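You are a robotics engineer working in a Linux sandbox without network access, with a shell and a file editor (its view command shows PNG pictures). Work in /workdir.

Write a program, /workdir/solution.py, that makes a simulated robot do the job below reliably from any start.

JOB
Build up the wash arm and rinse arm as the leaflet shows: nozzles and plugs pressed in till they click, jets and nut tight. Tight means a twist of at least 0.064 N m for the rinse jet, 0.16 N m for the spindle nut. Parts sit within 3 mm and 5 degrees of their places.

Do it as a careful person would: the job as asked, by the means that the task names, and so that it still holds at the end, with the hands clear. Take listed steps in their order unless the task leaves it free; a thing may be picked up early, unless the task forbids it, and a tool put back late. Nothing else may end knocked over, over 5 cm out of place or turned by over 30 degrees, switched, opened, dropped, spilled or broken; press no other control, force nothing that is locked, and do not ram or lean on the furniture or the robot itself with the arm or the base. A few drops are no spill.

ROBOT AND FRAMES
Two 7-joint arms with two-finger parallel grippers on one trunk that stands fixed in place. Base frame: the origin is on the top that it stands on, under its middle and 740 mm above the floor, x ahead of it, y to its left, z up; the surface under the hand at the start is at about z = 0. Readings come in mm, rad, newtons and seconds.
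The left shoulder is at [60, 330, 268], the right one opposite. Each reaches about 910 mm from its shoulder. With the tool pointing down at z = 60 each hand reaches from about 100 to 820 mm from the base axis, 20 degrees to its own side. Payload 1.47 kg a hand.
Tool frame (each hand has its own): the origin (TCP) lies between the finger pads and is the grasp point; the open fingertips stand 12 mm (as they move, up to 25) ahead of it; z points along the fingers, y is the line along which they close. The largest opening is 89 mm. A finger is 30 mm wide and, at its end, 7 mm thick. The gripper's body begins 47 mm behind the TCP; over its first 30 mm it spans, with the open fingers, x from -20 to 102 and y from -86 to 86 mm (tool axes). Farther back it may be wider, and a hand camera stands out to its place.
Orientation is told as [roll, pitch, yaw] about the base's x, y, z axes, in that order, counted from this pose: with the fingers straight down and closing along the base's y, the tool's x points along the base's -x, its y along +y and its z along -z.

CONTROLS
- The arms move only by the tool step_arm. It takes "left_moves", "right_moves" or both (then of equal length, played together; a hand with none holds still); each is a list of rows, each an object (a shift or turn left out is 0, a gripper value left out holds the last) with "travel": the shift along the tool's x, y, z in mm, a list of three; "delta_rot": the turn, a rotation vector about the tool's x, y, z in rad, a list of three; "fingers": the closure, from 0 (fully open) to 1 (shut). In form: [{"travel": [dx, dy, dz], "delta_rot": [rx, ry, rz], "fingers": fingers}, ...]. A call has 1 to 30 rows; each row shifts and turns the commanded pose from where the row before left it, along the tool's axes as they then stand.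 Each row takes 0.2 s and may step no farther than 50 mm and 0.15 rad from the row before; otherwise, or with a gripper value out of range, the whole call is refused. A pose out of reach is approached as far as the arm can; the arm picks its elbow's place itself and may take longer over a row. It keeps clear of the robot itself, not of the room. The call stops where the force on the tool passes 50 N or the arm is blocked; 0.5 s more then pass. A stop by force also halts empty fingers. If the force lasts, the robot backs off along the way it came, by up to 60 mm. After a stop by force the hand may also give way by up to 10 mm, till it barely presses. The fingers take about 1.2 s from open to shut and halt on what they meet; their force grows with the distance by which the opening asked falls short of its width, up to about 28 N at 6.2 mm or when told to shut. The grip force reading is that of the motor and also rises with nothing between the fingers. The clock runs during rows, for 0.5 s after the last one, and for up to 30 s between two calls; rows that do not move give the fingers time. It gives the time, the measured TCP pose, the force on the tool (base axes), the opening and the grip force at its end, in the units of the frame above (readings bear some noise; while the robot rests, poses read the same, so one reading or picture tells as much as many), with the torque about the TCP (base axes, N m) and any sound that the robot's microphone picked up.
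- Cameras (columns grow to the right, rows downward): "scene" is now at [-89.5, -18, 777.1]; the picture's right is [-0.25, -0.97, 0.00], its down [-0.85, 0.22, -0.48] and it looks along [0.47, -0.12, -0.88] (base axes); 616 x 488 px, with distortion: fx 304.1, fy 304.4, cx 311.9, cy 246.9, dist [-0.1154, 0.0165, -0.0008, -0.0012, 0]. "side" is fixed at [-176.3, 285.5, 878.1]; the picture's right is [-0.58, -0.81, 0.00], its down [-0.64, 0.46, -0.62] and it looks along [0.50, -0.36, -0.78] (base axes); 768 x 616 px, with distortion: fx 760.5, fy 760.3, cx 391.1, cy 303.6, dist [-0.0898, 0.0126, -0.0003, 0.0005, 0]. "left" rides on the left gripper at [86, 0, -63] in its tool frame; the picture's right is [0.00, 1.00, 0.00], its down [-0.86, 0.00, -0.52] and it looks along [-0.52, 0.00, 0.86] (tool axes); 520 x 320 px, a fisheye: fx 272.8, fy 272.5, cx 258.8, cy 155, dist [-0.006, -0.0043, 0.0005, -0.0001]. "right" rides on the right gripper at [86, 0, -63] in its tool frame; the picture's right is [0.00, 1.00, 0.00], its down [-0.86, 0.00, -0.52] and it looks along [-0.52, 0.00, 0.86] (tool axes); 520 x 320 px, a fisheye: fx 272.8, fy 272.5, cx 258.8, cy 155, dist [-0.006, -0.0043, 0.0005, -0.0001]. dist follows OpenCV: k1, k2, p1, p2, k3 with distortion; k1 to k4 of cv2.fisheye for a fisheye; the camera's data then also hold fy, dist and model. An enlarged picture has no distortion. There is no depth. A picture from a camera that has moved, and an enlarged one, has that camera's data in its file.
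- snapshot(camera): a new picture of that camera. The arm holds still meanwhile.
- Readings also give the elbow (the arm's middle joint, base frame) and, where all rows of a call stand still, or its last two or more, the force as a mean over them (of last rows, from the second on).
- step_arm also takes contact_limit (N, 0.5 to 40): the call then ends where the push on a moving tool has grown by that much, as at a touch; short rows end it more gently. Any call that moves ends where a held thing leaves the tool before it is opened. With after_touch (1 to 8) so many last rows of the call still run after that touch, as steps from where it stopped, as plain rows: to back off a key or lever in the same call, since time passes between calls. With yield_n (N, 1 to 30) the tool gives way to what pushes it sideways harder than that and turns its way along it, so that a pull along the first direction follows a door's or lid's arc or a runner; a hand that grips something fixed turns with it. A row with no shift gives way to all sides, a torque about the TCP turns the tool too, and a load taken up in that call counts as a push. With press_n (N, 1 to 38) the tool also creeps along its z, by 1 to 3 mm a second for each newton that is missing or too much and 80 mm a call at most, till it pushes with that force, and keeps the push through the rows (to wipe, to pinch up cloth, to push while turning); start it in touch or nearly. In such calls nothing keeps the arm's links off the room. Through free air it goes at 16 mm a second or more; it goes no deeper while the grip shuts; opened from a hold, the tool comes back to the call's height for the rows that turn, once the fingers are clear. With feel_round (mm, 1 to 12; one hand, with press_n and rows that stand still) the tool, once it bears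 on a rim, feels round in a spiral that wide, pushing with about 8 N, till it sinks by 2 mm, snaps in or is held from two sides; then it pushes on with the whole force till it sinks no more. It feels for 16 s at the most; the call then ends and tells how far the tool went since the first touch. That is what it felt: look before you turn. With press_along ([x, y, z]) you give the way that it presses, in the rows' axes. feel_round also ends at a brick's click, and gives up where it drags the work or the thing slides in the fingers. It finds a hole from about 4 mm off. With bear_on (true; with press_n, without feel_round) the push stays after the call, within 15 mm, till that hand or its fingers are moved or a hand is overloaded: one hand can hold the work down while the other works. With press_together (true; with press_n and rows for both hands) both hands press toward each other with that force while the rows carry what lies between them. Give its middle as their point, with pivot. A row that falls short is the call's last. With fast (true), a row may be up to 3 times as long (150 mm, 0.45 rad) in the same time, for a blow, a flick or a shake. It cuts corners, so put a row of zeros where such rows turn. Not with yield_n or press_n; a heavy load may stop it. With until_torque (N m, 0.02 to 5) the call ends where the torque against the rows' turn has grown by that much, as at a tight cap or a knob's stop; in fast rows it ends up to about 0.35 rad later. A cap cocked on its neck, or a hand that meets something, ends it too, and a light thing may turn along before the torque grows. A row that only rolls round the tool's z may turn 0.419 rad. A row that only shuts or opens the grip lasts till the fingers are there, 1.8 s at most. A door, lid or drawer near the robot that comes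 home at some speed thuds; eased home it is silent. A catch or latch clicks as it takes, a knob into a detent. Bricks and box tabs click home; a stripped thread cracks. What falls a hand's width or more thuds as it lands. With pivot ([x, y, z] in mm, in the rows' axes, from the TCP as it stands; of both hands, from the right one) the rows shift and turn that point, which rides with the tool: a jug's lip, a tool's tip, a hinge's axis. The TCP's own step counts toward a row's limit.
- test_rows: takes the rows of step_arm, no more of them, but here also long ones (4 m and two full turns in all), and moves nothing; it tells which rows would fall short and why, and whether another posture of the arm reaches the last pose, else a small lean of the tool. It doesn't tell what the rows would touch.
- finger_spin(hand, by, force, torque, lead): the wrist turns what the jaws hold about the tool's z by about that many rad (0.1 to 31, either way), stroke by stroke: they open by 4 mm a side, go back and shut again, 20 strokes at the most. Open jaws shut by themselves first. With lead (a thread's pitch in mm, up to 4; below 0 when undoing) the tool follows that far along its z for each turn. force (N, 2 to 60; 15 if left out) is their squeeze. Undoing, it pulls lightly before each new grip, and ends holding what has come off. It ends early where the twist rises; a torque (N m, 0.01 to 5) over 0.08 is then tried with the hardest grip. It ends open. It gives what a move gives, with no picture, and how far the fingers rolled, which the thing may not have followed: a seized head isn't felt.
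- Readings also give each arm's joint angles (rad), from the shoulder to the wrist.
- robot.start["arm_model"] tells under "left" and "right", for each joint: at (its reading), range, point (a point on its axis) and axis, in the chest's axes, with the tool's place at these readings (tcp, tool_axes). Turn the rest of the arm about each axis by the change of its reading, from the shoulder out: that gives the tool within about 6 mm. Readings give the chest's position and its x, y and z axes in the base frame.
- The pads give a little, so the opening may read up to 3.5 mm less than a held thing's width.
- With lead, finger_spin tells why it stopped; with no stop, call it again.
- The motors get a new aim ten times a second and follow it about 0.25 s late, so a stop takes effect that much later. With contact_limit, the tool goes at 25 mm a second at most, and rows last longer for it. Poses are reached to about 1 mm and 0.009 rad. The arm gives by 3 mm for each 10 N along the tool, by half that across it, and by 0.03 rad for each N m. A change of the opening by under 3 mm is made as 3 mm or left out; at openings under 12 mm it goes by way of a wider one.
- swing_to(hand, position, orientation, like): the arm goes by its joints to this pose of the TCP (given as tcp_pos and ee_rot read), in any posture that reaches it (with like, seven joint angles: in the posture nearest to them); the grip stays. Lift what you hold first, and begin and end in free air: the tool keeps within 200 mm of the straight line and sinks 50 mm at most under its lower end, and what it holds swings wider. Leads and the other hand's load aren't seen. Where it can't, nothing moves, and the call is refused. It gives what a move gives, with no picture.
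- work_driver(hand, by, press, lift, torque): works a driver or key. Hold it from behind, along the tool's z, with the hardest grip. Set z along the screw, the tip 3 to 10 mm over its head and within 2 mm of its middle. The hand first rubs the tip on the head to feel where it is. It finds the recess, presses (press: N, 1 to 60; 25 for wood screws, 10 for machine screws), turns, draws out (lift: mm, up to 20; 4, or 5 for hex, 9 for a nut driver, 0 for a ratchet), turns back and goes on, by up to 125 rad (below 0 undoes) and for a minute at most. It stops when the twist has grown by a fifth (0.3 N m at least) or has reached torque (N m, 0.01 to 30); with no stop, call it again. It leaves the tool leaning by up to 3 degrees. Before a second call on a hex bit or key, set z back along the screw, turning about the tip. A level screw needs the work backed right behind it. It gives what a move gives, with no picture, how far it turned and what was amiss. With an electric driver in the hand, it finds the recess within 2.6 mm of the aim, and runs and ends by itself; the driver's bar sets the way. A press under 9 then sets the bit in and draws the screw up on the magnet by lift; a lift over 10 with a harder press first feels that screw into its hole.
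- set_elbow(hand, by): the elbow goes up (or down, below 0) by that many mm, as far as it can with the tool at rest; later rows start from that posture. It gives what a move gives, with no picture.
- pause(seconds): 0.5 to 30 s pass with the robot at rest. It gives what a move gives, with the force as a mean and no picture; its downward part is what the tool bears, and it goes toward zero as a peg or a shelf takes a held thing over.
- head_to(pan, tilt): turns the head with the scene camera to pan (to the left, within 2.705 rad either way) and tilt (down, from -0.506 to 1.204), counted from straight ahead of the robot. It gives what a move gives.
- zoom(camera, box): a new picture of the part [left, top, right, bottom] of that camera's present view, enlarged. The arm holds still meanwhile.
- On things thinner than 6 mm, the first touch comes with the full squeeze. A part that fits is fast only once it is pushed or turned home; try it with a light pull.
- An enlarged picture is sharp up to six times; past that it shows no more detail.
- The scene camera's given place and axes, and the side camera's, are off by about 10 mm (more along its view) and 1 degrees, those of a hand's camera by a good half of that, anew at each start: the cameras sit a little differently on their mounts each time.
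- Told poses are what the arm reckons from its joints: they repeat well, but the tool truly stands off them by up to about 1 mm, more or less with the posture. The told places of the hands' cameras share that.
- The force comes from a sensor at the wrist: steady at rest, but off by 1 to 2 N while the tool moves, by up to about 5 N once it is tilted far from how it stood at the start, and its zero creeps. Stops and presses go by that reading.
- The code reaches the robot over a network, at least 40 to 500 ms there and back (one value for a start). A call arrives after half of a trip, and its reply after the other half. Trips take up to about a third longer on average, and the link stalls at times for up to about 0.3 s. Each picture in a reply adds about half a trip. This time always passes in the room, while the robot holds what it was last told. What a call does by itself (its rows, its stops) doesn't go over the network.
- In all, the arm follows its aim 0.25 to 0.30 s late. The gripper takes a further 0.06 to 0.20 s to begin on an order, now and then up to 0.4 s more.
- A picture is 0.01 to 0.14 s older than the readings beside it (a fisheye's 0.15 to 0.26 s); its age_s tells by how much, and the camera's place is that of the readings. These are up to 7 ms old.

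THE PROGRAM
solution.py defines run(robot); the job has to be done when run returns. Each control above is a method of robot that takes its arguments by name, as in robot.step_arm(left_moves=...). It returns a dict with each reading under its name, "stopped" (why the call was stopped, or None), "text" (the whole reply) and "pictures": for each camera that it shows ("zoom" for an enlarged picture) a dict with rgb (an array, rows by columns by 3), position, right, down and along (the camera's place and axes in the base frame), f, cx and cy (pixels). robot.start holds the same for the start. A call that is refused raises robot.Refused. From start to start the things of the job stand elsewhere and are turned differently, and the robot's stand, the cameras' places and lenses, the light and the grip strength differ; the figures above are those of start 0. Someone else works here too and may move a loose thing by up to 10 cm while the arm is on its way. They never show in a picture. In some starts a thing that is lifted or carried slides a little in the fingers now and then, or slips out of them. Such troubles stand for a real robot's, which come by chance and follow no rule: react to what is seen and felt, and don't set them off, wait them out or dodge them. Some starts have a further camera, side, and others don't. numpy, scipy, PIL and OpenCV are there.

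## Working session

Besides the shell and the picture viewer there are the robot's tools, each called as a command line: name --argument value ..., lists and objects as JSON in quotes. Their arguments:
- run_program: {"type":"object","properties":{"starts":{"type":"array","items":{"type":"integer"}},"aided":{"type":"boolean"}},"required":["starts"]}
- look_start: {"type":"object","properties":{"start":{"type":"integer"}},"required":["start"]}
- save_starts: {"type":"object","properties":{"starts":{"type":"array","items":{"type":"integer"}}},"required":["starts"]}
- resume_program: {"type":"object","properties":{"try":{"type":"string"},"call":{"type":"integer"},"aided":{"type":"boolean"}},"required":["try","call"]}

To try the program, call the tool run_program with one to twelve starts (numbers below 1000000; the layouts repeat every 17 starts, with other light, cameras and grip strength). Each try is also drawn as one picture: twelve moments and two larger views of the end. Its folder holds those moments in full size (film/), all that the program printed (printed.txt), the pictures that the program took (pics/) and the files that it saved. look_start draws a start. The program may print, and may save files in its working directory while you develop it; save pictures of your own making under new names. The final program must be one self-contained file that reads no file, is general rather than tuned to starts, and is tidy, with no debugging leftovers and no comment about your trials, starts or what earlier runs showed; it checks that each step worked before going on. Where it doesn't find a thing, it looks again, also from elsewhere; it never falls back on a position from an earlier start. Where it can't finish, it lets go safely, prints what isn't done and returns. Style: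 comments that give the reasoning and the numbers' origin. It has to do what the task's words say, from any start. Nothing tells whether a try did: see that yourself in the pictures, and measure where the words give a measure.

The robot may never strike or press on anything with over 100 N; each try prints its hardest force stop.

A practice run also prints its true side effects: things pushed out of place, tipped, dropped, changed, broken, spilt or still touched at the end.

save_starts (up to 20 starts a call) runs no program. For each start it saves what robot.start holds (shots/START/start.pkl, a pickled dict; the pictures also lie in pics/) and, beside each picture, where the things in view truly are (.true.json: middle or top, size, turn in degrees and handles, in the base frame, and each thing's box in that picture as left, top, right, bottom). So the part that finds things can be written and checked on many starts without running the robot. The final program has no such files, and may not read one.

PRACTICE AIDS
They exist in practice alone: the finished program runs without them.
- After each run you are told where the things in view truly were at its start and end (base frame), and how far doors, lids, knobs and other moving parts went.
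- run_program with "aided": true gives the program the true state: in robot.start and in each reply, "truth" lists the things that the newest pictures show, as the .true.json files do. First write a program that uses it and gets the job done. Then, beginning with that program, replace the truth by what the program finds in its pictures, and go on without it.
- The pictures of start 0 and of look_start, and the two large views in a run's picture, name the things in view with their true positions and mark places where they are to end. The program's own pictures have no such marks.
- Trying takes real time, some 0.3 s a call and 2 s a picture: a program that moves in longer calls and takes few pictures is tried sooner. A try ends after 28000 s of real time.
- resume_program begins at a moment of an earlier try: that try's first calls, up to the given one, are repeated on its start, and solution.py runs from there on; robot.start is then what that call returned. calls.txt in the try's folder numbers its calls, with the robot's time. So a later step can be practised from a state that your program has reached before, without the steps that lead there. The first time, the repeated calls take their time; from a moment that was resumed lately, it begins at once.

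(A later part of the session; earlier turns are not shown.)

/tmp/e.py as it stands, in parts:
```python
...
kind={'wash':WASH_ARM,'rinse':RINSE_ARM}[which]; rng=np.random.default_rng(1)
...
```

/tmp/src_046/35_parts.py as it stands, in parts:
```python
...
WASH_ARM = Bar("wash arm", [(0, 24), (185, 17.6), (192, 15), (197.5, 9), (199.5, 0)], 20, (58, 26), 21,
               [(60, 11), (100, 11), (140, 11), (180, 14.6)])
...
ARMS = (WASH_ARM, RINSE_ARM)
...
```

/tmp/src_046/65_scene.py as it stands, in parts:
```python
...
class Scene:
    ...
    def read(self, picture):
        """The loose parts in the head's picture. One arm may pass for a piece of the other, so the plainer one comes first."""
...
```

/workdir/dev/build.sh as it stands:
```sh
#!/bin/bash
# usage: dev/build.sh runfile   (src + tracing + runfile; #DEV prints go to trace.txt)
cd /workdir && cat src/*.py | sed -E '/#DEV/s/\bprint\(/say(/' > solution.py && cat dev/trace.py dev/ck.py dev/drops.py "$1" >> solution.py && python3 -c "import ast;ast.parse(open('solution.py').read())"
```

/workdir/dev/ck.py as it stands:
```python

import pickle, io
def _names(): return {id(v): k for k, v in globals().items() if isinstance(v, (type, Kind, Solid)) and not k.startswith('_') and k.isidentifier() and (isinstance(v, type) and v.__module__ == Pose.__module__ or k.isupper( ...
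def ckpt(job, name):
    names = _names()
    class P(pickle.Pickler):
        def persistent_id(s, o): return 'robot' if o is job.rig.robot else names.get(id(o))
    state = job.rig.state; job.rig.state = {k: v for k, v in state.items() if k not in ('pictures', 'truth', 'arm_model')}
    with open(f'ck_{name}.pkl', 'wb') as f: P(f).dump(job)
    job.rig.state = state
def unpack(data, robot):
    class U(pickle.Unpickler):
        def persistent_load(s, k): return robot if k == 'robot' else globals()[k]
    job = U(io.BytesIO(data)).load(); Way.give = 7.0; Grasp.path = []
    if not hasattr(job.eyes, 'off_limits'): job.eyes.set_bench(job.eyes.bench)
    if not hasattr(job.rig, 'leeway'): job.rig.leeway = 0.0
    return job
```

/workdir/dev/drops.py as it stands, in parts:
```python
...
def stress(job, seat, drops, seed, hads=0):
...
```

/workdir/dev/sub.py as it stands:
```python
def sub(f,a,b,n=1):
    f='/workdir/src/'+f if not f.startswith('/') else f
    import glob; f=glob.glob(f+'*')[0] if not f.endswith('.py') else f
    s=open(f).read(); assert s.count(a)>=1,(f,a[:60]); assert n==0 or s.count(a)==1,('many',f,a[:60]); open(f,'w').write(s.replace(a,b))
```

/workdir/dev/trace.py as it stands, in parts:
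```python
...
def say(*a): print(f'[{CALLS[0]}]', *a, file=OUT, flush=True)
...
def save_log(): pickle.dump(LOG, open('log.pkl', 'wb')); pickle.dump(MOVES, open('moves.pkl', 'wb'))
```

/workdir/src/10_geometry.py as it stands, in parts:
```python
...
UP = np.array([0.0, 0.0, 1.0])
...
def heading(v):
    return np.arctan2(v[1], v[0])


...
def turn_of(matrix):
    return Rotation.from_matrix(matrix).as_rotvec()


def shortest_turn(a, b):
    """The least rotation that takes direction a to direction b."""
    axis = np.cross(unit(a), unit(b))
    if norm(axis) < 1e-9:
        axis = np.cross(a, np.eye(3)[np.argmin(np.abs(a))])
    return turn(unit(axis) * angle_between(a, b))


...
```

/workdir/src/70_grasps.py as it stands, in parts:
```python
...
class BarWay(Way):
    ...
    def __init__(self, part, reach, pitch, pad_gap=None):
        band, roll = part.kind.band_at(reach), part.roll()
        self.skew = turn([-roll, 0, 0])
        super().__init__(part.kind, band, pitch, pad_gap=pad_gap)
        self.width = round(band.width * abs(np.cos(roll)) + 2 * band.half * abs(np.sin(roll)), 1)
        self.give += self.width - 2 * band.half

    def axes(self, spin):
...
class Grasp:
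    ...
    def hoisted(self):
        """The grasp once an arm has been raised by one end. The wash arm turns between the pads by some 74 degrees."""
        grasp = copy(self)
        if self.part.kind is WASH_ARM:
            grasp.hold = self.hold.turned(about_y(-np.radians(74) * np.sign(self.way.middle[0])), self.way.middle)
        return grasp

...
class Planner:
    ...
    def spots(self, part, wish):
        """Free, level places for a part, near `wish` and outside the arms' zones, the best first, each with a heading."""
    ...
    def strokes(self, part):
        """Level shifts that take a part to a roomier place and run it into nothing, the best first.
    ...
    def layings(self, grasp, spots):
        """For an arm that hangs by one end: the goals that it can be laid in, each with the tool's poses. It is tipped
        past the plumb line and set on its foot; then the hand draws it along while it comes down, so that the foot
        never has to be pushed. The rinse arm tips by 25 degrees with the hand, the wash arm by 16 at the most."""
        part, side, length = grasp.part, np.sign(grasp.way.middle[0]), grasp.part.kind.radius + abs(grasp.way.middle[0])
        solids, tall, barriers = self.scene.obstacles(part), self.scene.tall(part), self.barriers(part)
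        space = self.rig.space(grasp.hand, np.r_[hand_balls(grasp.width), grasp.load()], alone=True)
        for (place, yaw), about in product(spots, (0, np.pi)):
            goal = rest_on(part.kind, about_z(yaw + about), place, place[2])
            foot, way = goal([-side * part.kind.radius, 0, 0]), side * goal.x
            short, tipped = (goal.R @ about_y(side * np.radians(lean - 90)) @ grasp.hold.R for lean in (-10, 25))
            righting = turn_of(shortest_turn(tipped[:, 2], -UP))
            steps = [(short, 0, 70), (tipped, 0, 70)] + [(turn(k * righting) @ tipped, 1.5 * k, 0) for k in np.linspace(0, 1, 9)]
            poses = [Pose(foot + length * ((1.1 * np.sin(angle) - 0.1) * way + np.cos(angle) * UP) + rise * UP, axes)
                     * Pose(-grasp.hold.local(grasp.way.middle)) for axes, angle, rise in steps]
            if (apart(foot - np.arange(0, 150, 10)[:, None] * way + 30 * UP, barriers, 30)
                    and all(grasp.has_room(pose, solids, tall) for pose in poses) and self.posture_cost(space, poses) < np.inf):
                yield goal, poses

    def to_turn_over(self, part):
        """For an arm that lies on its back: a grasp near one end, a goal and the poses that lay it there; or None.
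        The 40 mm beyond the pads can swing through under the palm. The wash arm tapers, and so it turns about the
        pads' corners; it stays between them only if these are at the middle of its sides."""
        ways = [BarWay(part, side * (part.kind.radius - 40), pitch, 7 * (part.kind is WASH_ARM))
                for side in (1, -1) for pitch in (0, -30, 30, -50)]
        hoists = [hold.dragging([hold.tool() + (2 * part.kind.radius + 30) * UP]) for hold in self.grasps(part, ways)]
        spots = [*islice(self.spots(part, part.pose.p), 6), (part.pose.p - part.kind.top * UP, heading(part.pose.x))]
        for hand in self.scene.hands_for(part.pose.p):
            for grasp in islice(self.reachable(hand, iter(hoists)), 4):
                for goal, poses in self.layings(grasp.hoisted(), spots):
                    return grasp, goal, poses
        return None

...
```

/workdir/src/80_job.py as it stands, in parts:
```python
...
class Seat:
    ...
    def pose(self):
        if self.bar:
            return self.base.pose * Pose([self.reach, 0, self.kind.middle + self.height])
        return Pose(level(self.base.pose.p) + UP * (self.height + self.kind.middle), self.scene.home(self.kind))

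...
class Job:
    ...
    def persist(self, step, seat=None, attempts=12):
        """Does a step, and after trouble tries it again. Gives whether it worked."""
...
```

```bash
cd /workdir; python3 - <<'P'
exec(open('/workdir/dev/sub.py').read())
sub('70','''        never has to be pushed. The rinse arm tips by 25 degrees with the hand, the wash arm by 16 at the most."""''','''        never has to be pushed. The hand ends leaning by 30 degrees, as upright pads would pry the tapering bar out."""''')
sub('70','righting = turn_of(shortest_turn(tipped[:, 2], -UP))','righting = turn_of(shortest_turn(tipped[:, 2], -UP - np.tan(np.pi / 6) * way))')
sub('70','pitch, 7 * (part.kind is WASH_ARM))','pitch, 8 * (part.kind is WASH_ARM))')
sub('70','''        self.give += self.width - 2 * band.half
''','''        self.give, self.least = self.give + self.width - 2 * band.half, 0.3
''')
sub('70','The wash arm turns between the pads by some 74 degrees."""','The wash arm turns between the pads till it hangs nearly plumb."""')
sub('70','np.radians(74)','np.radians(80)')
P
export OMP_NUM_THREADS=1; (timeout 500 python3 /tmp/e.py wash 180 20 > /tmp/o1 2>&1 &  timeout 500 python3 /tmp/e.py rinse 180 20 > /tmp/o2 2>&1; wait); cat /tmp/o1 /tmp/o2 | cut -c1-110; cat dev/r_washdrop.py | head -3; grep -E "=====" runs/033_start57/trace.txt
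```

```text
wash[342.5 146.5  46.8] t180 a125 s1.00 TURN left 30 160.0 3.5 goal [342.54 146.51  46.8 ] -55 lean 65 [216.01
wash[291.1 -59.   47.6] t180 a-59 s1.00 TURN right 0 160.0 2.7 goal [291.09 -59.    47.61] 121 lean 35 [ 405.8
wash[469.7  17.7  43. ] t180 a-110 s1.00 roll 180 pinned False spots 6 -> ('left', np.float64(57.7), 0, np.flo
wash[497.1   5.7  29. ] t180 a-103 s1.00 roll 180 pinned False spots 6 -> ('left', np.float64(57.7), 0, np.flo
wash[192.7  37.3  48.7] t180 a110 s1.00 roll 180 pinned False spots 6 -> ('left', np.float64(57.7), 0, np.floa
wash[ 291.6 -221.    47.6] t180 a-25 s1.00 TURN right 0 160.0 2.7 goal [ 395.17 -499.98   13.  ] 0 lean 35 [ 1
wash[521. 146.  29.] t180 a-90 s1.00 TURN left 0 -160.0 2.8 goal [521.02 145.98  29.  ] 90 lean 35 [520.61 369
wash[278.5 111.   47.6] t180 a-95 s1.00 TURN left 0 -160.0 2.7 goal [278.54 111.    47.61] -95 lean 35 [ 258.5
wash[212.7 145.2  46.8] t180 a-27 s1.00 roll 180 pinned False spots 6 -> ('left', np.float64(57.7), 0, np.floa
wash[304.2  64.7  46.8] t180 a150 s1.00 TURN left -30 160.0 3.6 goal [304.17  64.69  46.8 ] -30 lean 65 [112.5
wash[ 192.2 -192.6   47.6] t180 a159 s1.00 TURN right 0 -160.0 2.6 goal [ 395.17 -499.98   13.  ] 180 lean 35 
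wash[ 277.7 -196.    47.6] t180 a40 s1.00 roll 180 pinned False spots 6 -> ('right', np.float64(57.7), -30, np
wash[464.9  68.6  33. ] t180 a103 s1.00 roll 180 pinned False spots 6 -> ('left', np.float64(57.7), 0, np.floa
wash[341.7  48.9  46.8] t180 a151 s1.00 TURN left -30 -160.0 3.5 goal [341.68  48.88  46.8 ] 151 lean 65 [149.
wash[ 322.5 -284.3   47.6] t180 a180 s1.00 TURN right 0 -160.0 3.4 goal [ 395.17 -499.98   13.  ] 180 lean 35 
wash[ 303.2 -162.3   48.7] t180 a114 s1.00 TURN right 0 -160.0 2.6 goal [ 395.17 -499.98   13.  ] 180 lean 35 
wash[ 366.  -222.4   47.6] t180 a31 s1.00 TURN right 0 160.0 3.3 goal [ 395.17 -499.98   13.  ] 0 lean 35 [ 17
wash[367.8 232.8  46.8] t180 a7 s1.00 roll 180 pinned False spots 6 -> ('left', np.float64(57.7), 0, np.float6
wash[ 349.5 -224.5   47.6] t180 a-60 s1.00 TURN right 0 -160.0 2.7 goal [ 395.17 -499.98   13.  ] 180 lean 35 
wash[299.4 249.3  46.8] t180 a7 s1.00 roll 180 pinned False spots 6 -> ('left', np.float64(57.7), 0, np.float6
rinse[342.3 146.9  29. ] t180 a125 s1.00 roll 180 pinned True spots 6 -> ('left', np.float64(33.7), -30, np.fl
rinse[199.8 102.4  29. ] t180 a-140 s1.00 roll 180 pinned False spots 6 -> ('left', np.float64(33.7), 0, np.fl
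rinse[ 335.  -227.7   29.4] t180 a54 s1.00 roll 180 pinned True spots 6 -> ('right', np.float64(33.0), 0, np.f
rinse[290.8 -58.6  35.1] t180 a-59 s1.00 roll 180 pinned True spots 6 -> ('right', np.float64(33.7), 0, np.flo
rinse[469.5  18.   35.1] t180 a-110 s1.00 roll 180 pinned False spots 6 -> ('left', np.float64(33.7), 0, np.fl
rinse[496.8   6.   25. ] t180 a-103 s1.00 TURN left 0 -115.0 1.8 goal [496.81   6.01  25.  ] -103 lean 115 [ 4
rinse[ 478.7 -235.    17. ] t180 a77 s1.00 TURN right 0 115.0 1.7 goal [ 440.17 -499.97    9.  ] 30 lean 115 [
rinse[192.4  37.7  25. ] t180 a110 s1.00 roll 180 pinned False spots 6 -> ('left', np.float64(33.7), 30, np.fl
rinse[ 291.3 -220.6   17. ] t180 a-25 s1.00 roll 180 pinned True spots 6 -> ('right', np.float64(33.7), -30, n
rinse[342.    3.9  39. ] t180 a-1 s1.00 roll 180 pinned True spots 6 -> ('left', np.float64(33.7), 0, np.float
rinse[520.7 146.3  25. ] t180 a-90 s1.00 TURN left 0 -115.0 1.7 goal [520.73 146.34  25.  ] -90 lean 115 [521.
rinse[278.3 111.4  29. ] t180 a-95 s1.00 TURN left 0 115.0 1.7 goal [278.26 111.36  29.  ] -95 lean 115 [293.0
rinse[212.4 145.5  17. ] t180 a-27 s1.00 roll 180 pinned True spots 6 -> ('left', np.float64(33.7), 30, np.flo
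rinse[303.9  65.   35.1] t180 a150 s1.00 roll 180 pinned True spots 6 -> ('left', np.float64(33.7), 0, np.floa
rinse[ 192.  -192.3   25. ] t180 a159 s1.00 TURN right 0 -115.0 1.9 goal [170.03 -80.06   9.  ] -90 lean 115 [
rinse[ 417.8 -121.5   29.4] t180 a42 s1.00 roll 180 pinned True spots 6 -> ('right', np.float64(33.7), 0, np.f
rinse[345.1 170.6  29. ] t180 a-98 s1.00 roll 180 pinned True spots 6 -> ('left', np.float64(33.7), 0, np.floa
rinse[ 277.4 -195.6   39. ] t180 a40 s1.00 roll 180 pinned True spots 6 -> ('right', np.float64(33.7), -30, np
rinse[464.6  69.   29. ] t180 a103 s1.00 TURN left 0 115.0 1.6 goal [464.59  68.98  29.  ] 103 lean 115 [502.8
rinse[341.4  49.2  35.1] t180 a151 s1.00 roll 180 pinned True spots 6 -> ('left', np.float64(33.7), 0, np.floa
def run(robot):
    job = Job(robot); seed = int(robot.start['left_tcp_pos'][0] * 10 + robot.start['right_tcp_pos'][1] * 10) % 9973
    try:
[73] ===== seal ring t 89 real 121 cpu 13 None
[118] ===== thrust washer t 169 real 225 cpu 14 None
[158] ===== wash arm t 232 real 303 cpu 15 None
[243] ===== bearing bush t 360 real 467 cpu 29 None
[284] ===== wash nozzle at +60 mm t 424 real 544 cpu 32 None
[389] ===== wash nozzle at +100 mm t 582 real 887 cpu 38 None
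[495] ===== wash nozzle at +140 mm t 735 real 1257 cpu 43 None
[576] ===== wash nozzle at -60 mm t 850 real 1568 cpu 46 None
[657] ===== wash nozzle at -100 mm t 976 real 1845 cpu 48 None
[792] ===== wash nozzle at -140 mm t 1179 real 2229 cpu 54 None
[886] ===== end plug at -180 mm t 1318 real 2505 cpu 56 None
[959] ===== end plug at +180 mm t 1428 real 2738 cpu 58 None
[1068] ===== spacer sleeve t 1580 real 3017 cpu 62 None
[1109] ===== rinse arm t 1639 real 3091 cpu 65 None
[1147] ===== rinse jet at +70 mm t 1695 real 3170 cpu 66 None
[1246] ===== rinse jet at -70 mm t 1914 real 3785 cpu 77 None
[1427] ===== rinse jet at +135 mm t 2361 real 5428 cpu 91 None
[1502] ===== rinse jet at -135 mm t 2550 real 6066 cpu 96 None
[1569] ===== top washer t 2729 real 6665 cpu 100 None
[1612] ===== spindle nut t 2788 real 6751 cpu 101 None
```

```bash
cd /workdir; python3 - <<'P'
exec(open('/workdir/dev/sub.py').read())
sub('70','''        spots = [*islice(self.spots(part, part.pose.p), 6), (part.pose.p - part.kind.top * UP, heading(part.pose.x))]
''','''        spots = [*islice(self.spots(part, part.pose.p), 4),
                 *((part.pose.p + shift - part.kind.top * UP, heading(part.pose.x)) for shift in [0, *self.strokes(part)])]
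''')
P
export OMP_NUM_THREADS=1; (timeout 550 python3 /tmp/e.py wash 180 20 > /tmp/o1 2>&1 &  timeout 550 python3 /tmp/e.py rinse 180 20 > /tmp/o2 2>&1; wait); cat /tmp/o1 /tmp/o2 | sed 's/np.float64//g' | grep -v "pinned True" | awk '{print substr($0,1,105), $NF}'
```

```text
wash[342.5 146.5  46.8] t180 a125 s1.00 TURN left -30 -160.0 3.3 goal [393.18 114.33  46.8 ] 125 lean 65  1s
wash[291.1 -59.   47.6] t180 a-59 s1.00 TURN right 0 160.0 2.7 goal [291.09 -59.    47.61] 121 lean 35 [  1s
wash[469.7  17.7  43. ] t180 a-110 s1.00 TURN left 0 -160.0 3.4 goal [490.21  74.09  43.01] 70 lean 35 [5 1s
wash[497.1   5.7  29. ] t180 a-103 s1.00 TURN left -50 160.0 4.0 goal [465.1   56.41  29.  ] 77 lean 85 [ 1s
wash[192.7  37.3  48.7] t180 a110 s1.00 TURN right 0 -160.0 3.7 goal [230.16 -66.1   48.7 ] -70 lean 35 [ 11s
wash[ 291.6 -221.    47.6] t180 a-25 s1.00 TURN right 0 160.0 2.7 goal [ 346.05 -246.22   47.61] -25 lean 1s
wash[521. 146.  29.] t180 a-90 s1.00 TURN left 0 -160.0 2.8 goal [521.02 145.98  29.  ] 90 lean 35 [520.6 1s
wash[278.5 111.   47.6] t180 a-95 s1.00 TURN left 0 -160.0 2.7 goal [278.54 111.    47.61] -95 lean 35 [  1s
wash[212.7 145.2  46.8] t180 a-27 s1.00 roll 180 pinned False spots 6 -> ('left', (57.7), 0, (48.0), (1.6 16s
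wash[304.2  64.7  46.8] t180 a150 s1.00 TURN left -30 160.0 3.6 goal [304.17  64.69  46.8 ] -30 lean 65 [ 2s
wash[ 192.2 -192.6   47.6] t180 a159 s1.00 TURN right 0 -160.0 2.6 goal [ 294.88 -232.17   47.61] 159 lea 2s
wash[ 277.7 -196.    47.6] t180 a40 s1.00 roll 180 pinned False spots 6 -> ('right', (57.7), -30, (-48.0) 4s
wash[464.9  68.6  33. ] t180 a103 s1.00 TURN left 0 160.0 2.6 goal [429.69 117.23  33.  ] -77 lean 35 [37 1s
wash[341.7  48.9  46.8] t180 a151 s1.00 TURN left -30 -160.0 3.5 goal [341.68  48.88  46.8 ] 151 lean 65  2s
wash[ 322.5 -284.3   47.6] t180 a180 s1.00 TURN right 0 -160.0 3.4 goal [ 202.65 -163.72   47.61] 0 lean  4s
wash[ 303.2 -162.3   48.7] t180 a114 s1.00 TURN right 0 -160.0 2.6 goal [ 303.23 -162.28   48.7 ] 114 lea 1s
wash[ 366.  -222.4   47.6] t180 a31 s1.00 TURN right 0 160.0 3.3 goal [ 339.22 -329.11   47.61] 31 lean 3 2s
wash[367.8 232.8  46.8] t180 a7 s1.00 TURN left 0 160.0 3.2 goal [330.65 185.76  46.8 ] 7 lean 35 [109.09 2s
wash[ 349.5 -224.5   47.6] t180 a-60 s1.00 TURN right 0 -160.0 2.7 goal [ 349.55 -224.54   47.61] -60 lea 1s
wash[299.4 249.3  46.8] t180 a7 s1.00 TURN left 0 160.0 2.7 goal [283.12 191.56  46.8 ] 7 lean 35 [ 61.58 3s
rinse[199.8 102.4  29. ] t180 a-140 s1.00 TURN left 0 -115.0 1.8 goal [191.01  -7.3   29.  ] -140 lean 11 2s
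rinse[469.5  18.   35.1] t180 a-110 s1.00 TURN left 0 -115.0 1.8 goal [509.95  62.33  35.06] 70 lean 115  1s
rinse[496.8   6.   25. ] t180 a-103 s1.00 TURN left 0 -115.0 1.8 goal [496.81   6.01  25.  ] -103 lean 11 1s
rinse[ 478.7 -235.    17. ] t180 a77 s1.00 TURN right 0 115.0 1.7 goal [ 440.17 -499.97    9.  ] 30 lean  1s
rinse[192.4  37.7  25. ] t180 a110 s1.00 TURN left 0 -115.0 2.5 goal [232.88  -6.62  25.  ] 110 lean 115  5s
rinse[520.7 146.3  25. ] t180 a-90 s1.00 TURN left 0 -115.0 1.7 goal [520.73 146.34  25.  ] -90 lean 115  1s
rinse[278.3 111.4  29. ] t180 a-95 s1.00 TURN left 0 115.0 1.7 goal [278.26 111.36  29.  ] -95 lean 115 [ 1s
rinse[ 192.  -192.3   25. ] t180 a159 s1.00 TURN right 0 -115.0 1.8 goal [ 350.59 -253.38   25.  ] 159 le 3s
rinse[464.6  69.   29. ] t180 a103 s1.00 TURN left 0 115.0 1.6 goal [464.59  68.98  29.  ] 103 lean 115 [ 1s
```

```bash
cd /workdir; cat > dev/r_armdrop.py <<'P'
def run(robot):
    job = Job(robot); seed = int(robot.start['left_tcp_pos'][0] * 10 + robot.start['right_tcp_pos'][1] * 10) % 9973
    try:
        job.persist(job.set_up)
        for seat in job.seats[:4] + job.seats[12:14]:
            say('=====', seat, 't', round(job.rig.state['time_s']), 'real', round(time.time() - T0), ckpt(job, CALLS[0]))
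            if not (stress(job, seat, 2 if seat.kind is WASH_ARM else 3, seed) if seat.kind in ARMS else job.persist(job.mount, seat)): break
    except Exception as e: say(traceback.format_exc()); print('FAIL', repr(e)); ckpt(job, 'fail')
    say('END t', job.rig.state['time_s'], 'real', round(time.time() - T0), 'cpu', round(time.process_time()))
    save_log()
P
dev/build.sh dev/r_armdrop.py && echo ok
```

```text
ok
```

run_program --starts '[3,5,9,14]' --aided true

```text
start 3: the program ran to its end; ended at 1482 s after 817 calls; force stops 0; side effects: wa wash was dropped, not set down; wa rinse was dropped, not set down; picture: runs/048_start3/film.png
truly, at the start (base frame, mm): arm manifold middle [370.0, 0.0, 77.0], turned -90.0 degrees; seal ring middle [315.0, 125.0, 12.0], turned 90.0 degrees; thrust washer middle [405.0, 125.0, 12.0], turned 90.0 degrees; wash arm middle [505.0, 92.0, 29.0], turned 88.0 degrees; bearing bush middle [139.0, -90.0, 16.0], turned 26.0 degrees; spacer sleeve middle [389.0, -100.0, 16.0], turned -75.0 degrees; rinse arm middle [183.0, 115.0, 15.0], turned -112.0 degrees; top washer middle [379.0, -391.0, 4.0], turned 56.0 degrees; wash nozzle middle [310.0, 300.0, 23.0], turned 90.0 degrees; wash nozzle middle [422.0, 355.0, 11.0], turned -55.0 degrees; wash nozzle middle [365.0, 197.0, 23.0], turned -2.0 degrees; wash nozzle middle [347.0, 336.0, 19.0], turned 19.0 degrees; wash nozzle middle [280.0, 396.0, 11.0], turned -170.0 degrees; wash nozzle middle [294.0, 349.0, 12.0], turned 51.0 degrees; end plug middle [359.0, 387.0, 13.0], turned -82.0 degrees; end plug middle [420.0, 248.0, 23.0], turned 90.0 degrees
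truly, at the end (base frame, mm): arm manifold middle [370.0, 0.0, 77.0], turned -90.0 degrees; seal ring middle [370.0, -1.0, 43.0], turned 131.0 degrees; thrust washer middle [369.0, 0.0, 52.0], turned 92.0 degrees; wash arm middle [370.0, -1.0, 69.0], turned 81.0 degrees; bearing bush middle [370.0, 0.0, 76.0], turned -56.0 degrees; spacer sleeve middle [370.0, 0.0, 99.0], turned -37.0 degrees; rinse arm middle [368.0, 49.0, 87.0], turned -178.0 degrees; top washer middle [379.0, -391.0, 4.0], turned 56.0 degrees; wash nozzle middle [309.0, 300.0, 23.0], turned 90.0 degrees; wash nozzle middle [422.0, 355.0, 11.0], turned -55.0 degrees; wash nozzle middle [276.0, 102.0, 19.0], turned 30.0 degrees; wash nozzle middle [351.0, 337.0, 19.0], turned 19.0 degrees; wash nozzle middle [280.0, 396.0, 11.0], turned -170.0 degrees; wash nozzle middle [292.0, 348.0, 11.0], turned 67.0 degrees; end plug middle [359.0, 387.0, 13.0], turned -82.0 degrees; end plug middle [420.0, 248.0, 23.0], turned 90.0 degrees
wash arm: let go for the test
wash arm: let go for the test
STRESS wash arm True 2
rinse arm: let go for the test
rinse arm: let go for the test
rinse arm: let go for the test
FAIL KeyError('nothing to be had')

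start 5: the program ran to its end; ended at 2350 s after 1168 calls; force stops 0; side effects: none; picture: runs/048_start5/film.png
truly, at the start (base frame, mm): arm manifold middle [370.0, 50.0, 77.0], turned -90.0 degrees; seal ring middle [333.0, 184.0, 12.0], turned -157.0 degrees; thrust washer middle [405.0, 175.0, 12.0], turned 90.0 degrees; wash arm middle [495.0, 150.0, 29.0], turned -90.0 degrees; bearing bush middle [378.0, -78.0, 24.0], turned 22.0 degrees; spacer sleeve middle [255.0, -65.0, 16.0], turned 121.0 degrees; rinse arm middle [226.0, 157.0, 22.0], turned 103.0 degrees; top washer middle [202.0, -167.0, 12.0], turned 149.0 degrees; wash nozzle middle [319.0, 423.0, 11.0], turned 107.0 degrees; wash nozzle middle [310.0, 298.0, 23.0], turned 90.0 degrees; wash nozzle middle [372.0, 443.0, 11.0], turned 61.0 degrees; wash nozzle middle [256.0, 384.0, 18.0], turned -53.0 degrees; wash nozzle middle [311.0, 383.0, 18.0], turned -71.0 degrees; wash nozzle middle [365.0, 246.0, 23.0], turned 90.0 degrees; end plug middle [427.0, 410.0, 13.0], turned -116.0 degrees; end plug middle [420.0, 298.0, 23.0], turned 90.0 degrees
truly, at the end (base frame, mm): arm manifold middle [370.0, 50.0, 77.0], turned -90.0 degrees; seal ring middle [370.0, 50.0, 43.0], turned 173.0 degrees; thrust washer middle [370.0, 50.0, 53.0], turned 52.0 degrees; wash arm middle [369.0, 50.0, 70.0], turned 87.0 degrees; bearing bush middle [369.0, 50.0, 77.0], turned -152.0 degrees; spacer sleeve middle [369.0, 50.0, 100.0], turned 147.0 degrees; rinse arm middle [292.0, 160.0, 59.0], turned 149.0 degrees; top washer middle [202.0, -167.0, 12.0], turned 149.0 degrees; wash nozzle middle [319.0, 423.0, 11.0], turned 107.0 degrees; wash nozzle middle [310.0, 299.0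, 23.0], turned 90.0 degrees; wash nozzle middle [372.0, 443.0, 11.0], turned 61.0 degrees; wash nozzle middle [256.0, 384.0, 19.0], turned -53.0 degrees; wash nozzle middle [311.0, 383.0, 19.0], turned -71.0 degrees; wash nozzle middle [486.0, 164.0, 19.0], turned -180.0 degrees; end plug middle [427.0, 410.0, 13.0], turned -116.0 degrees; end plug middle [420.0, 298.0, 23.0], turned 90.0 degrees
thrust washer: stopped in row 5 (left hand): the held thing left the tool; the commanded pose is now the measured one
wash arm: the bearing bush isn't where it should be
wash arm: let go for the test
wash arm: the fingers didn't shut on the wash arm
wash arm: the fingers didn't shut on the wash arm
wash arm: the fingers didn't shut on the wash arm
wash arm: the fingers didn't shut on the wash arm
wash arm: the fingers didn't shut on the wash arm
wash arm: let go for the test
STRESS wash arm True 2
rinse arm: let go for the test
rinse arm: the rinse arm isn't where it should be
rinse arm: the rinse arm isn't where it should be
rinse arm: the rinse arm isn't where it should be
rinse arm: the rinse arm isn't where it should be
rinse arm: the rinse arm isn't where it should be
rinse arm: the rinse arm isn't where it should be
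rinse arm: the rinse arm isn't where it should be
rinse arm: the rinse arm isn't where it should be
STRESS rinse arm False 1

start 9: the program ran to its end; ended at 1136 s after 616 calls; force stops 0; side effects: none; picture: runs/048_start9/film.png
truly, at the start (base frame, mm): arm manifold middle [370.0, 0.0, 77.0], turned -90.0 degrees; seal ring middle [315.0, 125.0, 12.0], turned 90.0 degrees; thrust washer middle [405.0, 125.0, 12.0], turned 90.0 degrees; wash arm middle [495.0, 100.0, 29.0], turned -90.0 degrees; bearing bush middle [337.0, -129.0, 24.0], turned 45.0 degrees; spacer sleeve middle [437.0, -122.0, 16.0], turned -107.0 degrees; rinse arm middle [186.0, -75.0, 18.0], turned -120.0 degrees; top washer middle [316.0, -345.0, 10.0], turned 43.0 degrees; wash nozzle middle [272.0, 307.0, 19.0], turned -131.0 degrees; wash nozzle middle [433.0, 355.0, 11.0], turned -47.0 degrees; wash nozzle middle [258.0, 260.0, 18.0], turned 25.0 degrees; wash nozzle middle [249.0, 216.0, 19.0], turned 39.0 degrees; wash nozzle middle [233.0, 299.0, 19.0], turned -93.0 degrees; wash nozzle middle [307.0, 354.0, 10.0], turned 38.0 degrees; end plug middle [384.0, 379.0, 13.0], turned 60.0 degrees; end plug middle [144.0, 195.0, 13.0], turned -104.0 degrees
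truly, at the end (base frame, mm): arm manifold middle [370.0, 0.0, 77.0], turned -90.0 degrees; seal ring middle [370.0, 0.0, 43.0], turned 120.0 degrees; thrust washer middle [371.0, 0.0, 52.0], turned 89.0 degrees; wash arm middle [311.0, 23.0, 50.0], turned -101.0 degrees; bearing bush middle [246.0, -109.0, 22.0], turned 18.0 degrees; spacer sleeve middle [456.0, -165.0, 16.0], turned -85.0 degrees; rinse arm middle [158.0, -70.0, 13.0], turned -109.0 degrees; top washer middle [316.0, -345.0, 10.0], turned 43.0 degrees; wash nozzle middle [272.0, 307.0, 19.0], turned -131.0 degrees; wash nozzle middle [433.0, 355.0, 11.0], turned -47.0 degrees; wash nozzle middle [258.0, 260.0, 19.0], turned 25.0 degrees; wash nozzle middle [249.0, 216.0, 19.0], turned 39.0 degrees; wash nozzle middle [233.0, 299.0, 19.0], turned -93.0 degrees; wash nozzle middle [307.0, 354.0, 10.0], turned 38.0 degrees; end plug middle [384.0, 379.0, 13.0], turned 60.0 degrees; end plug middle [144.0, 195.0, 13.0], turned -104.0 degrees
wash arm: let go for the test
wash arm: let go for the test
wash arm: stopped in row 11 (left hand): the held thing left the tool; the commanded pose is now the measured one
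wash arm: the wash arm isn't where it should be
wash arm: the wash arm isn't where it should be
wash arm: the wash arm isn't where it should be
wash arm: the wash arm isn't where it should be
wash arm: the wash arm isn't where it should be
wash arm: the wash arm isn't where it should be
STRESS wash arm False 2

start 14: the program ran to its end; ended at 1324 s after 706 calls; force stops 0; side effects: none; picture: runs/048_start14/film.png
truly, at the start (base frame, mm): arm manifold middle [370.0, 0.0, 77.0], turned -90.0 degrees; seal ring middle [315.0, 125.0, 12.0], turned 90.0 degrees; thrust washer middle [237.0, 113.0, 12.0], turned 169.0 degrees; wash arm middle [495.0, 100.0, 29.0], turned -90.0 degrees; bearing bush middle [315.0, -125.0, 24.0], turned 90.0 degrees; spacer sleeve middle [390.0, -125.0, 16.0], turned 90.0 degrees; rinse arm middle [193.0, 47.0, 20.0], turned -116.0 degrees; top washer middle [264.0, -201.0, 12.0], turned -11.0 degrees; wash nozzle middle [291.0, 408.0, 10.0], turned 109.0 degrees; wash nozzle middle [214.0, 257.0, 19.0], turned -10.0 degrees; wash nozzle middle [245.0, 259.0, 19.0], turned 163.0 degrees; wash nozzle middle [257.0, 384.0, 10.0], turned -106.0 degrees; wash nozzle middle [394.0, 397.0, 11.0], turned 146.0 degrees; wash nozzle middle [393.0, 158.0, 19.0], turned -95.0 degrees; end plug middle [400.0, 339.0, 21.0], turned 65.0 degrees; end plug middle [307.0, 387.0, 13.0], turned 83.0 degrees
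truly, at the end (base frame, mm): arm manifold middle [370.0, 0.0, 77.0], turned -90.0 degrees; seal ring middle [370.0, 0.0, 43.0], turned 91.0 degrees; thrust washer middle [369.0, 0.0, 52.0], turned -130.0 degrees; wash arm middle [437.0, 54.0, 33.0], turned -91.0 degrees; bearing bush middle [276.0, -119.0, 24.0], turned 60.0 degrees; spacer sleeve middle [246.0, -60.0, 16.0], turned 170.0 degrees; rinse arm middle [501.0, 436.0, 9.0], turned -29.0 degrees; top washer middle [264.0, -201.0, 12.0], turned -11.0 degrees; wash nozzle middle [291.0, 408.0, 10.0], turned 109.0 degrees; wash nozzle middle [214.0, 257.0, 19.0], turned -10.0 degrees; wash nozzle middle [245.0, 259.0, 19.0], turned 163.0 degrees; wash nozzle middle [257.0, 384.0, 10.0], turned -106.0 degrees; wash nozzle middle [394.0, 397.0, 11.0], turned 146.0 degrees; wash nozzle middle [290.0, 98.0, 19.0], turned -120.0 degrees; end plug middle [400.0, 339.0, 21.0], turned 65.0 degrees; end plug middle [307.0, 387.0, 13.0], turned 83.0 degrees
wash arm: let go for the test
wash arm: the fingers didn't shut on the wash arm
wash arm: the fingers didn't shut on the wash arm
wash arm: the fingers didn't shut on the wash arm
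wash arm: the fingers didn't shut on the wash arm
wash arm: the fingers didn't shut on the wash arm
wash arm: the fingers didn't shut on the wash arm
wash arm: the fingers didn't shut on the wash arm
wash arm: the fingers didn't shut on the wash arm
STRESS wash arm False 1
```

```bash
cd /workdir; for s in 9 14; do echo "=== $s"; grep -E "DROP|TROUBLE|STRESS|=====|take .* (wash|rinse)|refit (wash|rinse)|measured|DRAGGED|dragged|foot|grip 3|grip 5|grip 4|grip 2|sweep" runs/048_start$s/trace.txt | sed 's/np.float64//g' | cut -c1-200 | sed -n '/DROP/,$p' | head -50; done
```

```text
=== 9
[241] DROP 0.95 [-22.3   -8.71 202.84] 90 -> [([236.0, 3.0, 28.0], -107.0, 176, [0.0, 56.0])]
[241] TROUBLE wash arm Dropped('let go for the test') None 
[272] measured wash[234.1   2.7  30.3] t175 a73 s1.36? -> wash[234.9   2.2  27.5] t176 a72 s1.74 roll -180.0 pic 60
[272] take left wash[234.9   2.2  27.5] t176 a72 s1.74 lean 4.0 (0, 0, (38.0)) spot [ 0.    0.   22.36] 50.0 2.73
[276]   refit wash[234.9   2.2  27.5] t176 a72 s1.74 by [ 1.39  0.71 -0.  ] [-0.13  0.04  0.12] 0.9 pic 62
[280]   grip 37.4 38.0 27.7 [ 0.35  0.04 -0.03]
[288]   on its foot [ -0.34  -1.1  -27.33] 37.4 [-0.21 -0.92 -1.66]
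[292]   dragged None [-0.52 -0.23 -0.81] to [337.4 326.1  66.6] 37.1 [-0.71 -0.62 -1.26]
[296] DRAGGED [([290.0, 176.0, 33.0], -107.0, 1, [15.0, 50.0])]
[310] measured wash[289.9 175.2  32. ] t3 a73 s2.02? -> wash[290.3 175.   33.1] t1 a72 s2.62 roll -0.0 pic 69
[310] take left wash[290.3 175.   33.1] t1 a72 s2.62 lean 41.0 (-40, 0, 58) spot [-9.5   0.   15.48] 70 2.45
[314]   refit wash[290.3 175.   33.1] t1 a72 s2.62 by [-0.14  0.84 -0.02] [ 0.03  0.02 -0.14] 0.83 pic 71
[318]   grip 58.1 58 27.7 [ 0.3   0.27 -0.11]
[326] DROP 1 [-45.2    0.37 203.03] 90 -> [([321.0, 1.0, 50.0], -91.0, 40, [17.0, 82.0])]
[326] TROUBLE wash arm Dropped('let go for the test') None 
[363] measured wash[318.3   1.7  51. ] t31 a177 s1.23? -> wash[321.5   0.8  49.1] t40 a178 s2.77 roll -40.0 pic 82
[363] take left wash[321.5   0.8  49.1] t40 a178 s2.77 lean 1.0 (0, 0, (46.4)) spot [ 0.  -0.  14.3] 58.4 2.01
[369]   refit wash[321.5   0.8  49.1] t40 a178 s2.77 by [-0.81 -0.02 -0.01] [-0.23 -0.14  0.07] 0.89 pic 84
[377]   grip 46.9 46.4 27.8 [ 0.01  0.37 -0.03]
[378]    STOP! step_arm stopped in row 11 (left hand): the held thing left the tool; the commanded pose is now the measured one
[378] TROUBLE wash arm Dropped('stopped in row 11 (left hand): the held thing left the tool; the commanded pose is now the measured one') None 
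[417] measured wash[308.9  23.1  51.6] t101 a168 s1.27? -> wash[310.8  22.2  49.6] t90 a169 s1.73 roll -90.0 pic 95
[417] take left wash[310.8  22.2  49.6] t90 a169 s1.73 lean 0.0 (0, 0, 0) spot [-31.    -0.    39.27] 0 3.18
[421]   refit wash[310.8  22.2  49.6] t90 a169 s1.73 by [-0.71  0.16 -0.  ] [ 0.02 -0.17  0.91] 0.35 pic 97
[421] TROUBLE wash arm Trouble("the wash arm isn't where it should be") None 
[451] measured wash[308.5  23.3  52.4] t101 a168 s1.28? -> wash[309.4  15.5  48.7] t90 a169 s1.06 roll -90.0 pic 108
[451] take left wash[309.4  15.5  48.7] t90 a169 s1.06 lean 0.0 (0, 0, 0) spot [-31.     0.    39.14] 0 3.06
[455]   refit wash[309.4  15.5  48.7] t90 a169 s1.06 by [-0.23  0.5  -0.  ] [-0.1  -0.12  0.88] 0.22 pic 110
[455] TROUBLE wash arm Trouble("the wash arm isn't where it should be") None 
[484] measured wash[308.5  23.4  52.4] t101 a168 s1.29? -> wash[310.9  22.2  50. ] t90 a169 s1.76 roll -90.0 pic 121
[484] take left wash[310.9  22.2  50. ] t90 a169 s1.76 lean 0.0 (0, 0, 0) spot [-31.    -0.    39.26] 0 3.67
[488]   refit wash[310.9  22.2  50. ] t90 a169 s1.76 by [-0.11  0.27 -0.  ] [-0.12  0.01  0.58] 0.28 pic 123
[488] TROUBLE wash arm Trouble("the wash arm isn't where it should be") None 
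[518] measured wash[308.4  23.2  52.4] t101 a168 s1.29? -> wash[310.   21.9  50.4] t90 a169 s1.70 roll -90.0 pic 134
[518] take left wash[310.   21.9  50.4] t90 a169 s1.70 lean 0.0 (0, 0, 0) spot [-31.    -0.    39.28] 0 3.17
[522]   refit wash[310.   21.9  50.4] t90 a169 s1.70 by [-0.76 -0.04 -0.  ] [ 0.03 -0.13  0.92] 0.32 pic 136
[522] TROUBLE wash arm Trouble("the wash arm isn't where it should be") None 
[552] measured wash[308.9  23.1  51.4] t101 a168 s1.29? -> wash[312.7  23.4  48.6] t90 a169 s0.98 roll -90.0 pic 147
[552] take left wash[312.7  23.4  48.6] t90 a169 s0.98 lean 0.0 (0, 0, 0) spot [-31.     0.    39.14] 0 3.12
[556]   refit wash[312.7  23.4  48.6] t90 a169 s0.98 by [-0.57 -1.23  0.  ] [-0.04 -0.01 -0.2 ] 0.3 pic 149
[556] TROUBLE wash arm Trouble("the wash arm isn't where it should be") None 
[590] measured wash[307.8  23.3  53.5] t101 a168 s1.28? -> wash[311.1  22.2  49.5] t90 a169 s1.76 roll -90.0 pic 160
[590] take left wash[311.1  22.2  49.5] t90 a169 s1.76 lean 0.0 (0, 0, 0) spot [-31.     0.    39.33] 0 3.57
[594]   refit wash[311.1  22.2  49.5] t90 a169 s1.76 by [-0.98  0.13 -0.  ] [ 0.02 -0.16  0.88] 0.35 pic 162
[594] TROUBLE wash arm Trouble("the wash arm isn't where it should be") None 
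[616] STRESS wash arm FAILED drops 2
=== 14
[323] DROP 0.45 [ 44.48  51.02 203.25] 90 -> [([463.0, 52.0, 37.0], -95.0, 90, [-4.0, 78.0])]
[323] TROUBLE wash arm Dropped('let go for the test') None 
[359] measured wash[458.7  52.2  42.4] t88 a-5 s1.03? -> wash[462.1  57.7  36.3] t90 a-6 s1.00 roll 90.0 pic 86
[359] take left wash[462.1  57.7  36.3] t90 a-6 s1.00 lean 0.0 (0, 0, 0) spot [ 0.   28.   35.78] 0 2.29
[363]   refit wash[462.1  57.7  36.3] t90 a-6 s1.00 by [ 0.35 -0.24  0.  ] [-0.04 -0.12  0.01] 0.84 pic 88
[367]   dragged None [-0.7  -0.38 -0.01] to [441.8  59.   72. ] 0.0 [ 0.24 -0.18 -0.02]
[369] DRAGGED [([433.0, 55.0, 34.0], -90.0, 10, [16.0, 53.0])]
[384] measured wash[430.9  54.6  36.8] t9 a90 s1.80? -> wash[432.5  54.2  34.1] t0 a90 s2.42 roll -0.0 pic 95
[384] take left wash[432.5  54.2  34.1] t0 a90 s2.42 lean 40.0 (-40, 0, 58) spot [-10.5    0.    16.48] 70 2.32
[388]   refit wash[432.5  54.2  34.1] t0 a90 s2.42 by [ 0.69 -0.9  -0.01] [ 0.02  0.11 -0.11] 0.7 pic 97
[392] TROUBLE wash arm Trouble("the fingers didn't shut on the wash arm") None 
[423] measured wash[431.1  54.6  37. ] t9 a90 s1.81? -> wash[433.1  54.2  33.6] t0 a90 s2.57 roll -0.0 pic 108
[424] take right wash[433.1  54.2  33.6] t0 a90 s2.57 lean 40.0 (-40, 0, 58) spot [-10.5    0.    16.98] 70 2.88
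[429]   refit wash[433.1  54.2  33.6] t0 a90 s2.57 by [0.76 1.21 0.  ] [0.11 0.15 0.46] 0.75 pic 110
[433] TROUBLE wash arm Trouble("the fingers didn't shut on the wash arm") None 
[463] measured wash[431.6  54.4  36.8] t9 a90 s1.78? -> wash[433.4  53.5  34.3] t0 a90 s2.55 roll -0.0 pic 121
[463] take left wash[433.4  53.5  34.3] t0 a90 s2.55 lean 40.0 (-40, 0, 58) spot [-10.     0.    16.98] 70 2.36
[466]   refit wash[433.4  53.5  34.3] t0 a90 s2.55 by [ 0.77 -0.72 -0.02] [-0.02  0.11 -0.09] 0.67 pic 123
[470] TROUBLE wash arm Trouble("the fingers didn't shut on the wash arm") None 
[500] measured wash[432.6  54.3  36.4] t9 a90 s1.83? -> wash[433.9  53.3  34. ] t0 a90 s2.81 roll 0.0 pic 134
[501] take right wash[433.9  53.3  34. ] t0 a90 s2.81 lean 40.0 (-40, 0, 58) spot [-10.     0.    16.48] 70 2.48
[505]   refit wash[433.9  53.3  34. ] t0 a90 s2.81 by [ 1.6   1.55 -0.01] [0.04 0.13 0.46] 0.74 pic 136
[509] TROUBLE wash arm Trouble("the fingers didn't shut on the wash arm") None 
[545] measured wash[433.1  54.1  36.5] t9 a90 s1.83? -> wash[434.5  53.4  33.9] t0 a90 s2.48 roll -0.0 pic 147
[546] take right wash[434.5  53.4  33.9] t0 a90 s2.48 lean 15.0 (-15, 0, 58) spot [-8.5   0.   15.48] 70 1.71
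[549]   refit wash[434.5  53.4  33.9] t0 a90 s2.48 by [ 1.21  1.36 -0.01] [-0.11  0.16  0.46] 0.61 pic 149
[553] TROUBLE wash arm Trouble("the fingers didn't shut on the wash arm") None 
[583] measured wash[433.5  54.1  36.6] t9 a90 s1.81? -> wash[435.2  53.2  33.9] t0 a89 s2.59 roll 0.0 pic 160
[583] take left wash[435.2  53.2  33.9] t0 a89 s2.59 lean 40.0 (-40, 0, 58) spot [-10.5    0.    16.98] 70 2.36
[586]   refit wash[435.2  53.2  33.9] t0 a89 s2.59 by [ 0.88 -0.67 -0.01] [-0.03  0.09 -0.15] 0.65 pic 162
[592] TROUBLE wash arm Trouble("the fingers didn't shut on the wash arm") None 
[625] measured wash[433.9  54.1  36.2] t9 a90 s1.81? -> wash[435.4  53.4  33.3] t0 a89 s2.72 roll 0.0 pic 173
[627] take right wash[435.4  53.4  33.3] t0 a89 s2.72 lean 40.0 (-40, 0, 58) spot [-10.5    0.    16.48] 70 2.52
[631]   refit wash[435.4  53.4  33.3] t0 a89 s2.72 by [ 1.13  1.69 -0.  ] [0.08 0.15 0.49] 0.74 pic 175
[636] TROUBLE wash arm Trouble("the fingers didn't shut on the wash arm") None 
[669] measured wash[434.4  54.   36.1] t9 a90 s1.79? -> wash[435.6  53.4  34. ] t0 a89 s2.40 roll 0.0 pic 186
[671] take right wash[435.6  53.4  34. ] t0 a89 s2.40 lean 15.0 (15, 0, 58) spot [ 9.5   0.   15.48] 70 2.05
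[674]   refit wash[435.6  53.4  34. ] t0 a89 s2.40 by [ 1.02  0.6  -0.02] [-0.23  0.12  0.42] 0.57 pic 188
[678] TROUBLE wash arm Trouble("the fingers didn't shut on the wash arm") None 
[706] STRESS wash arm FAILED drops 1
```

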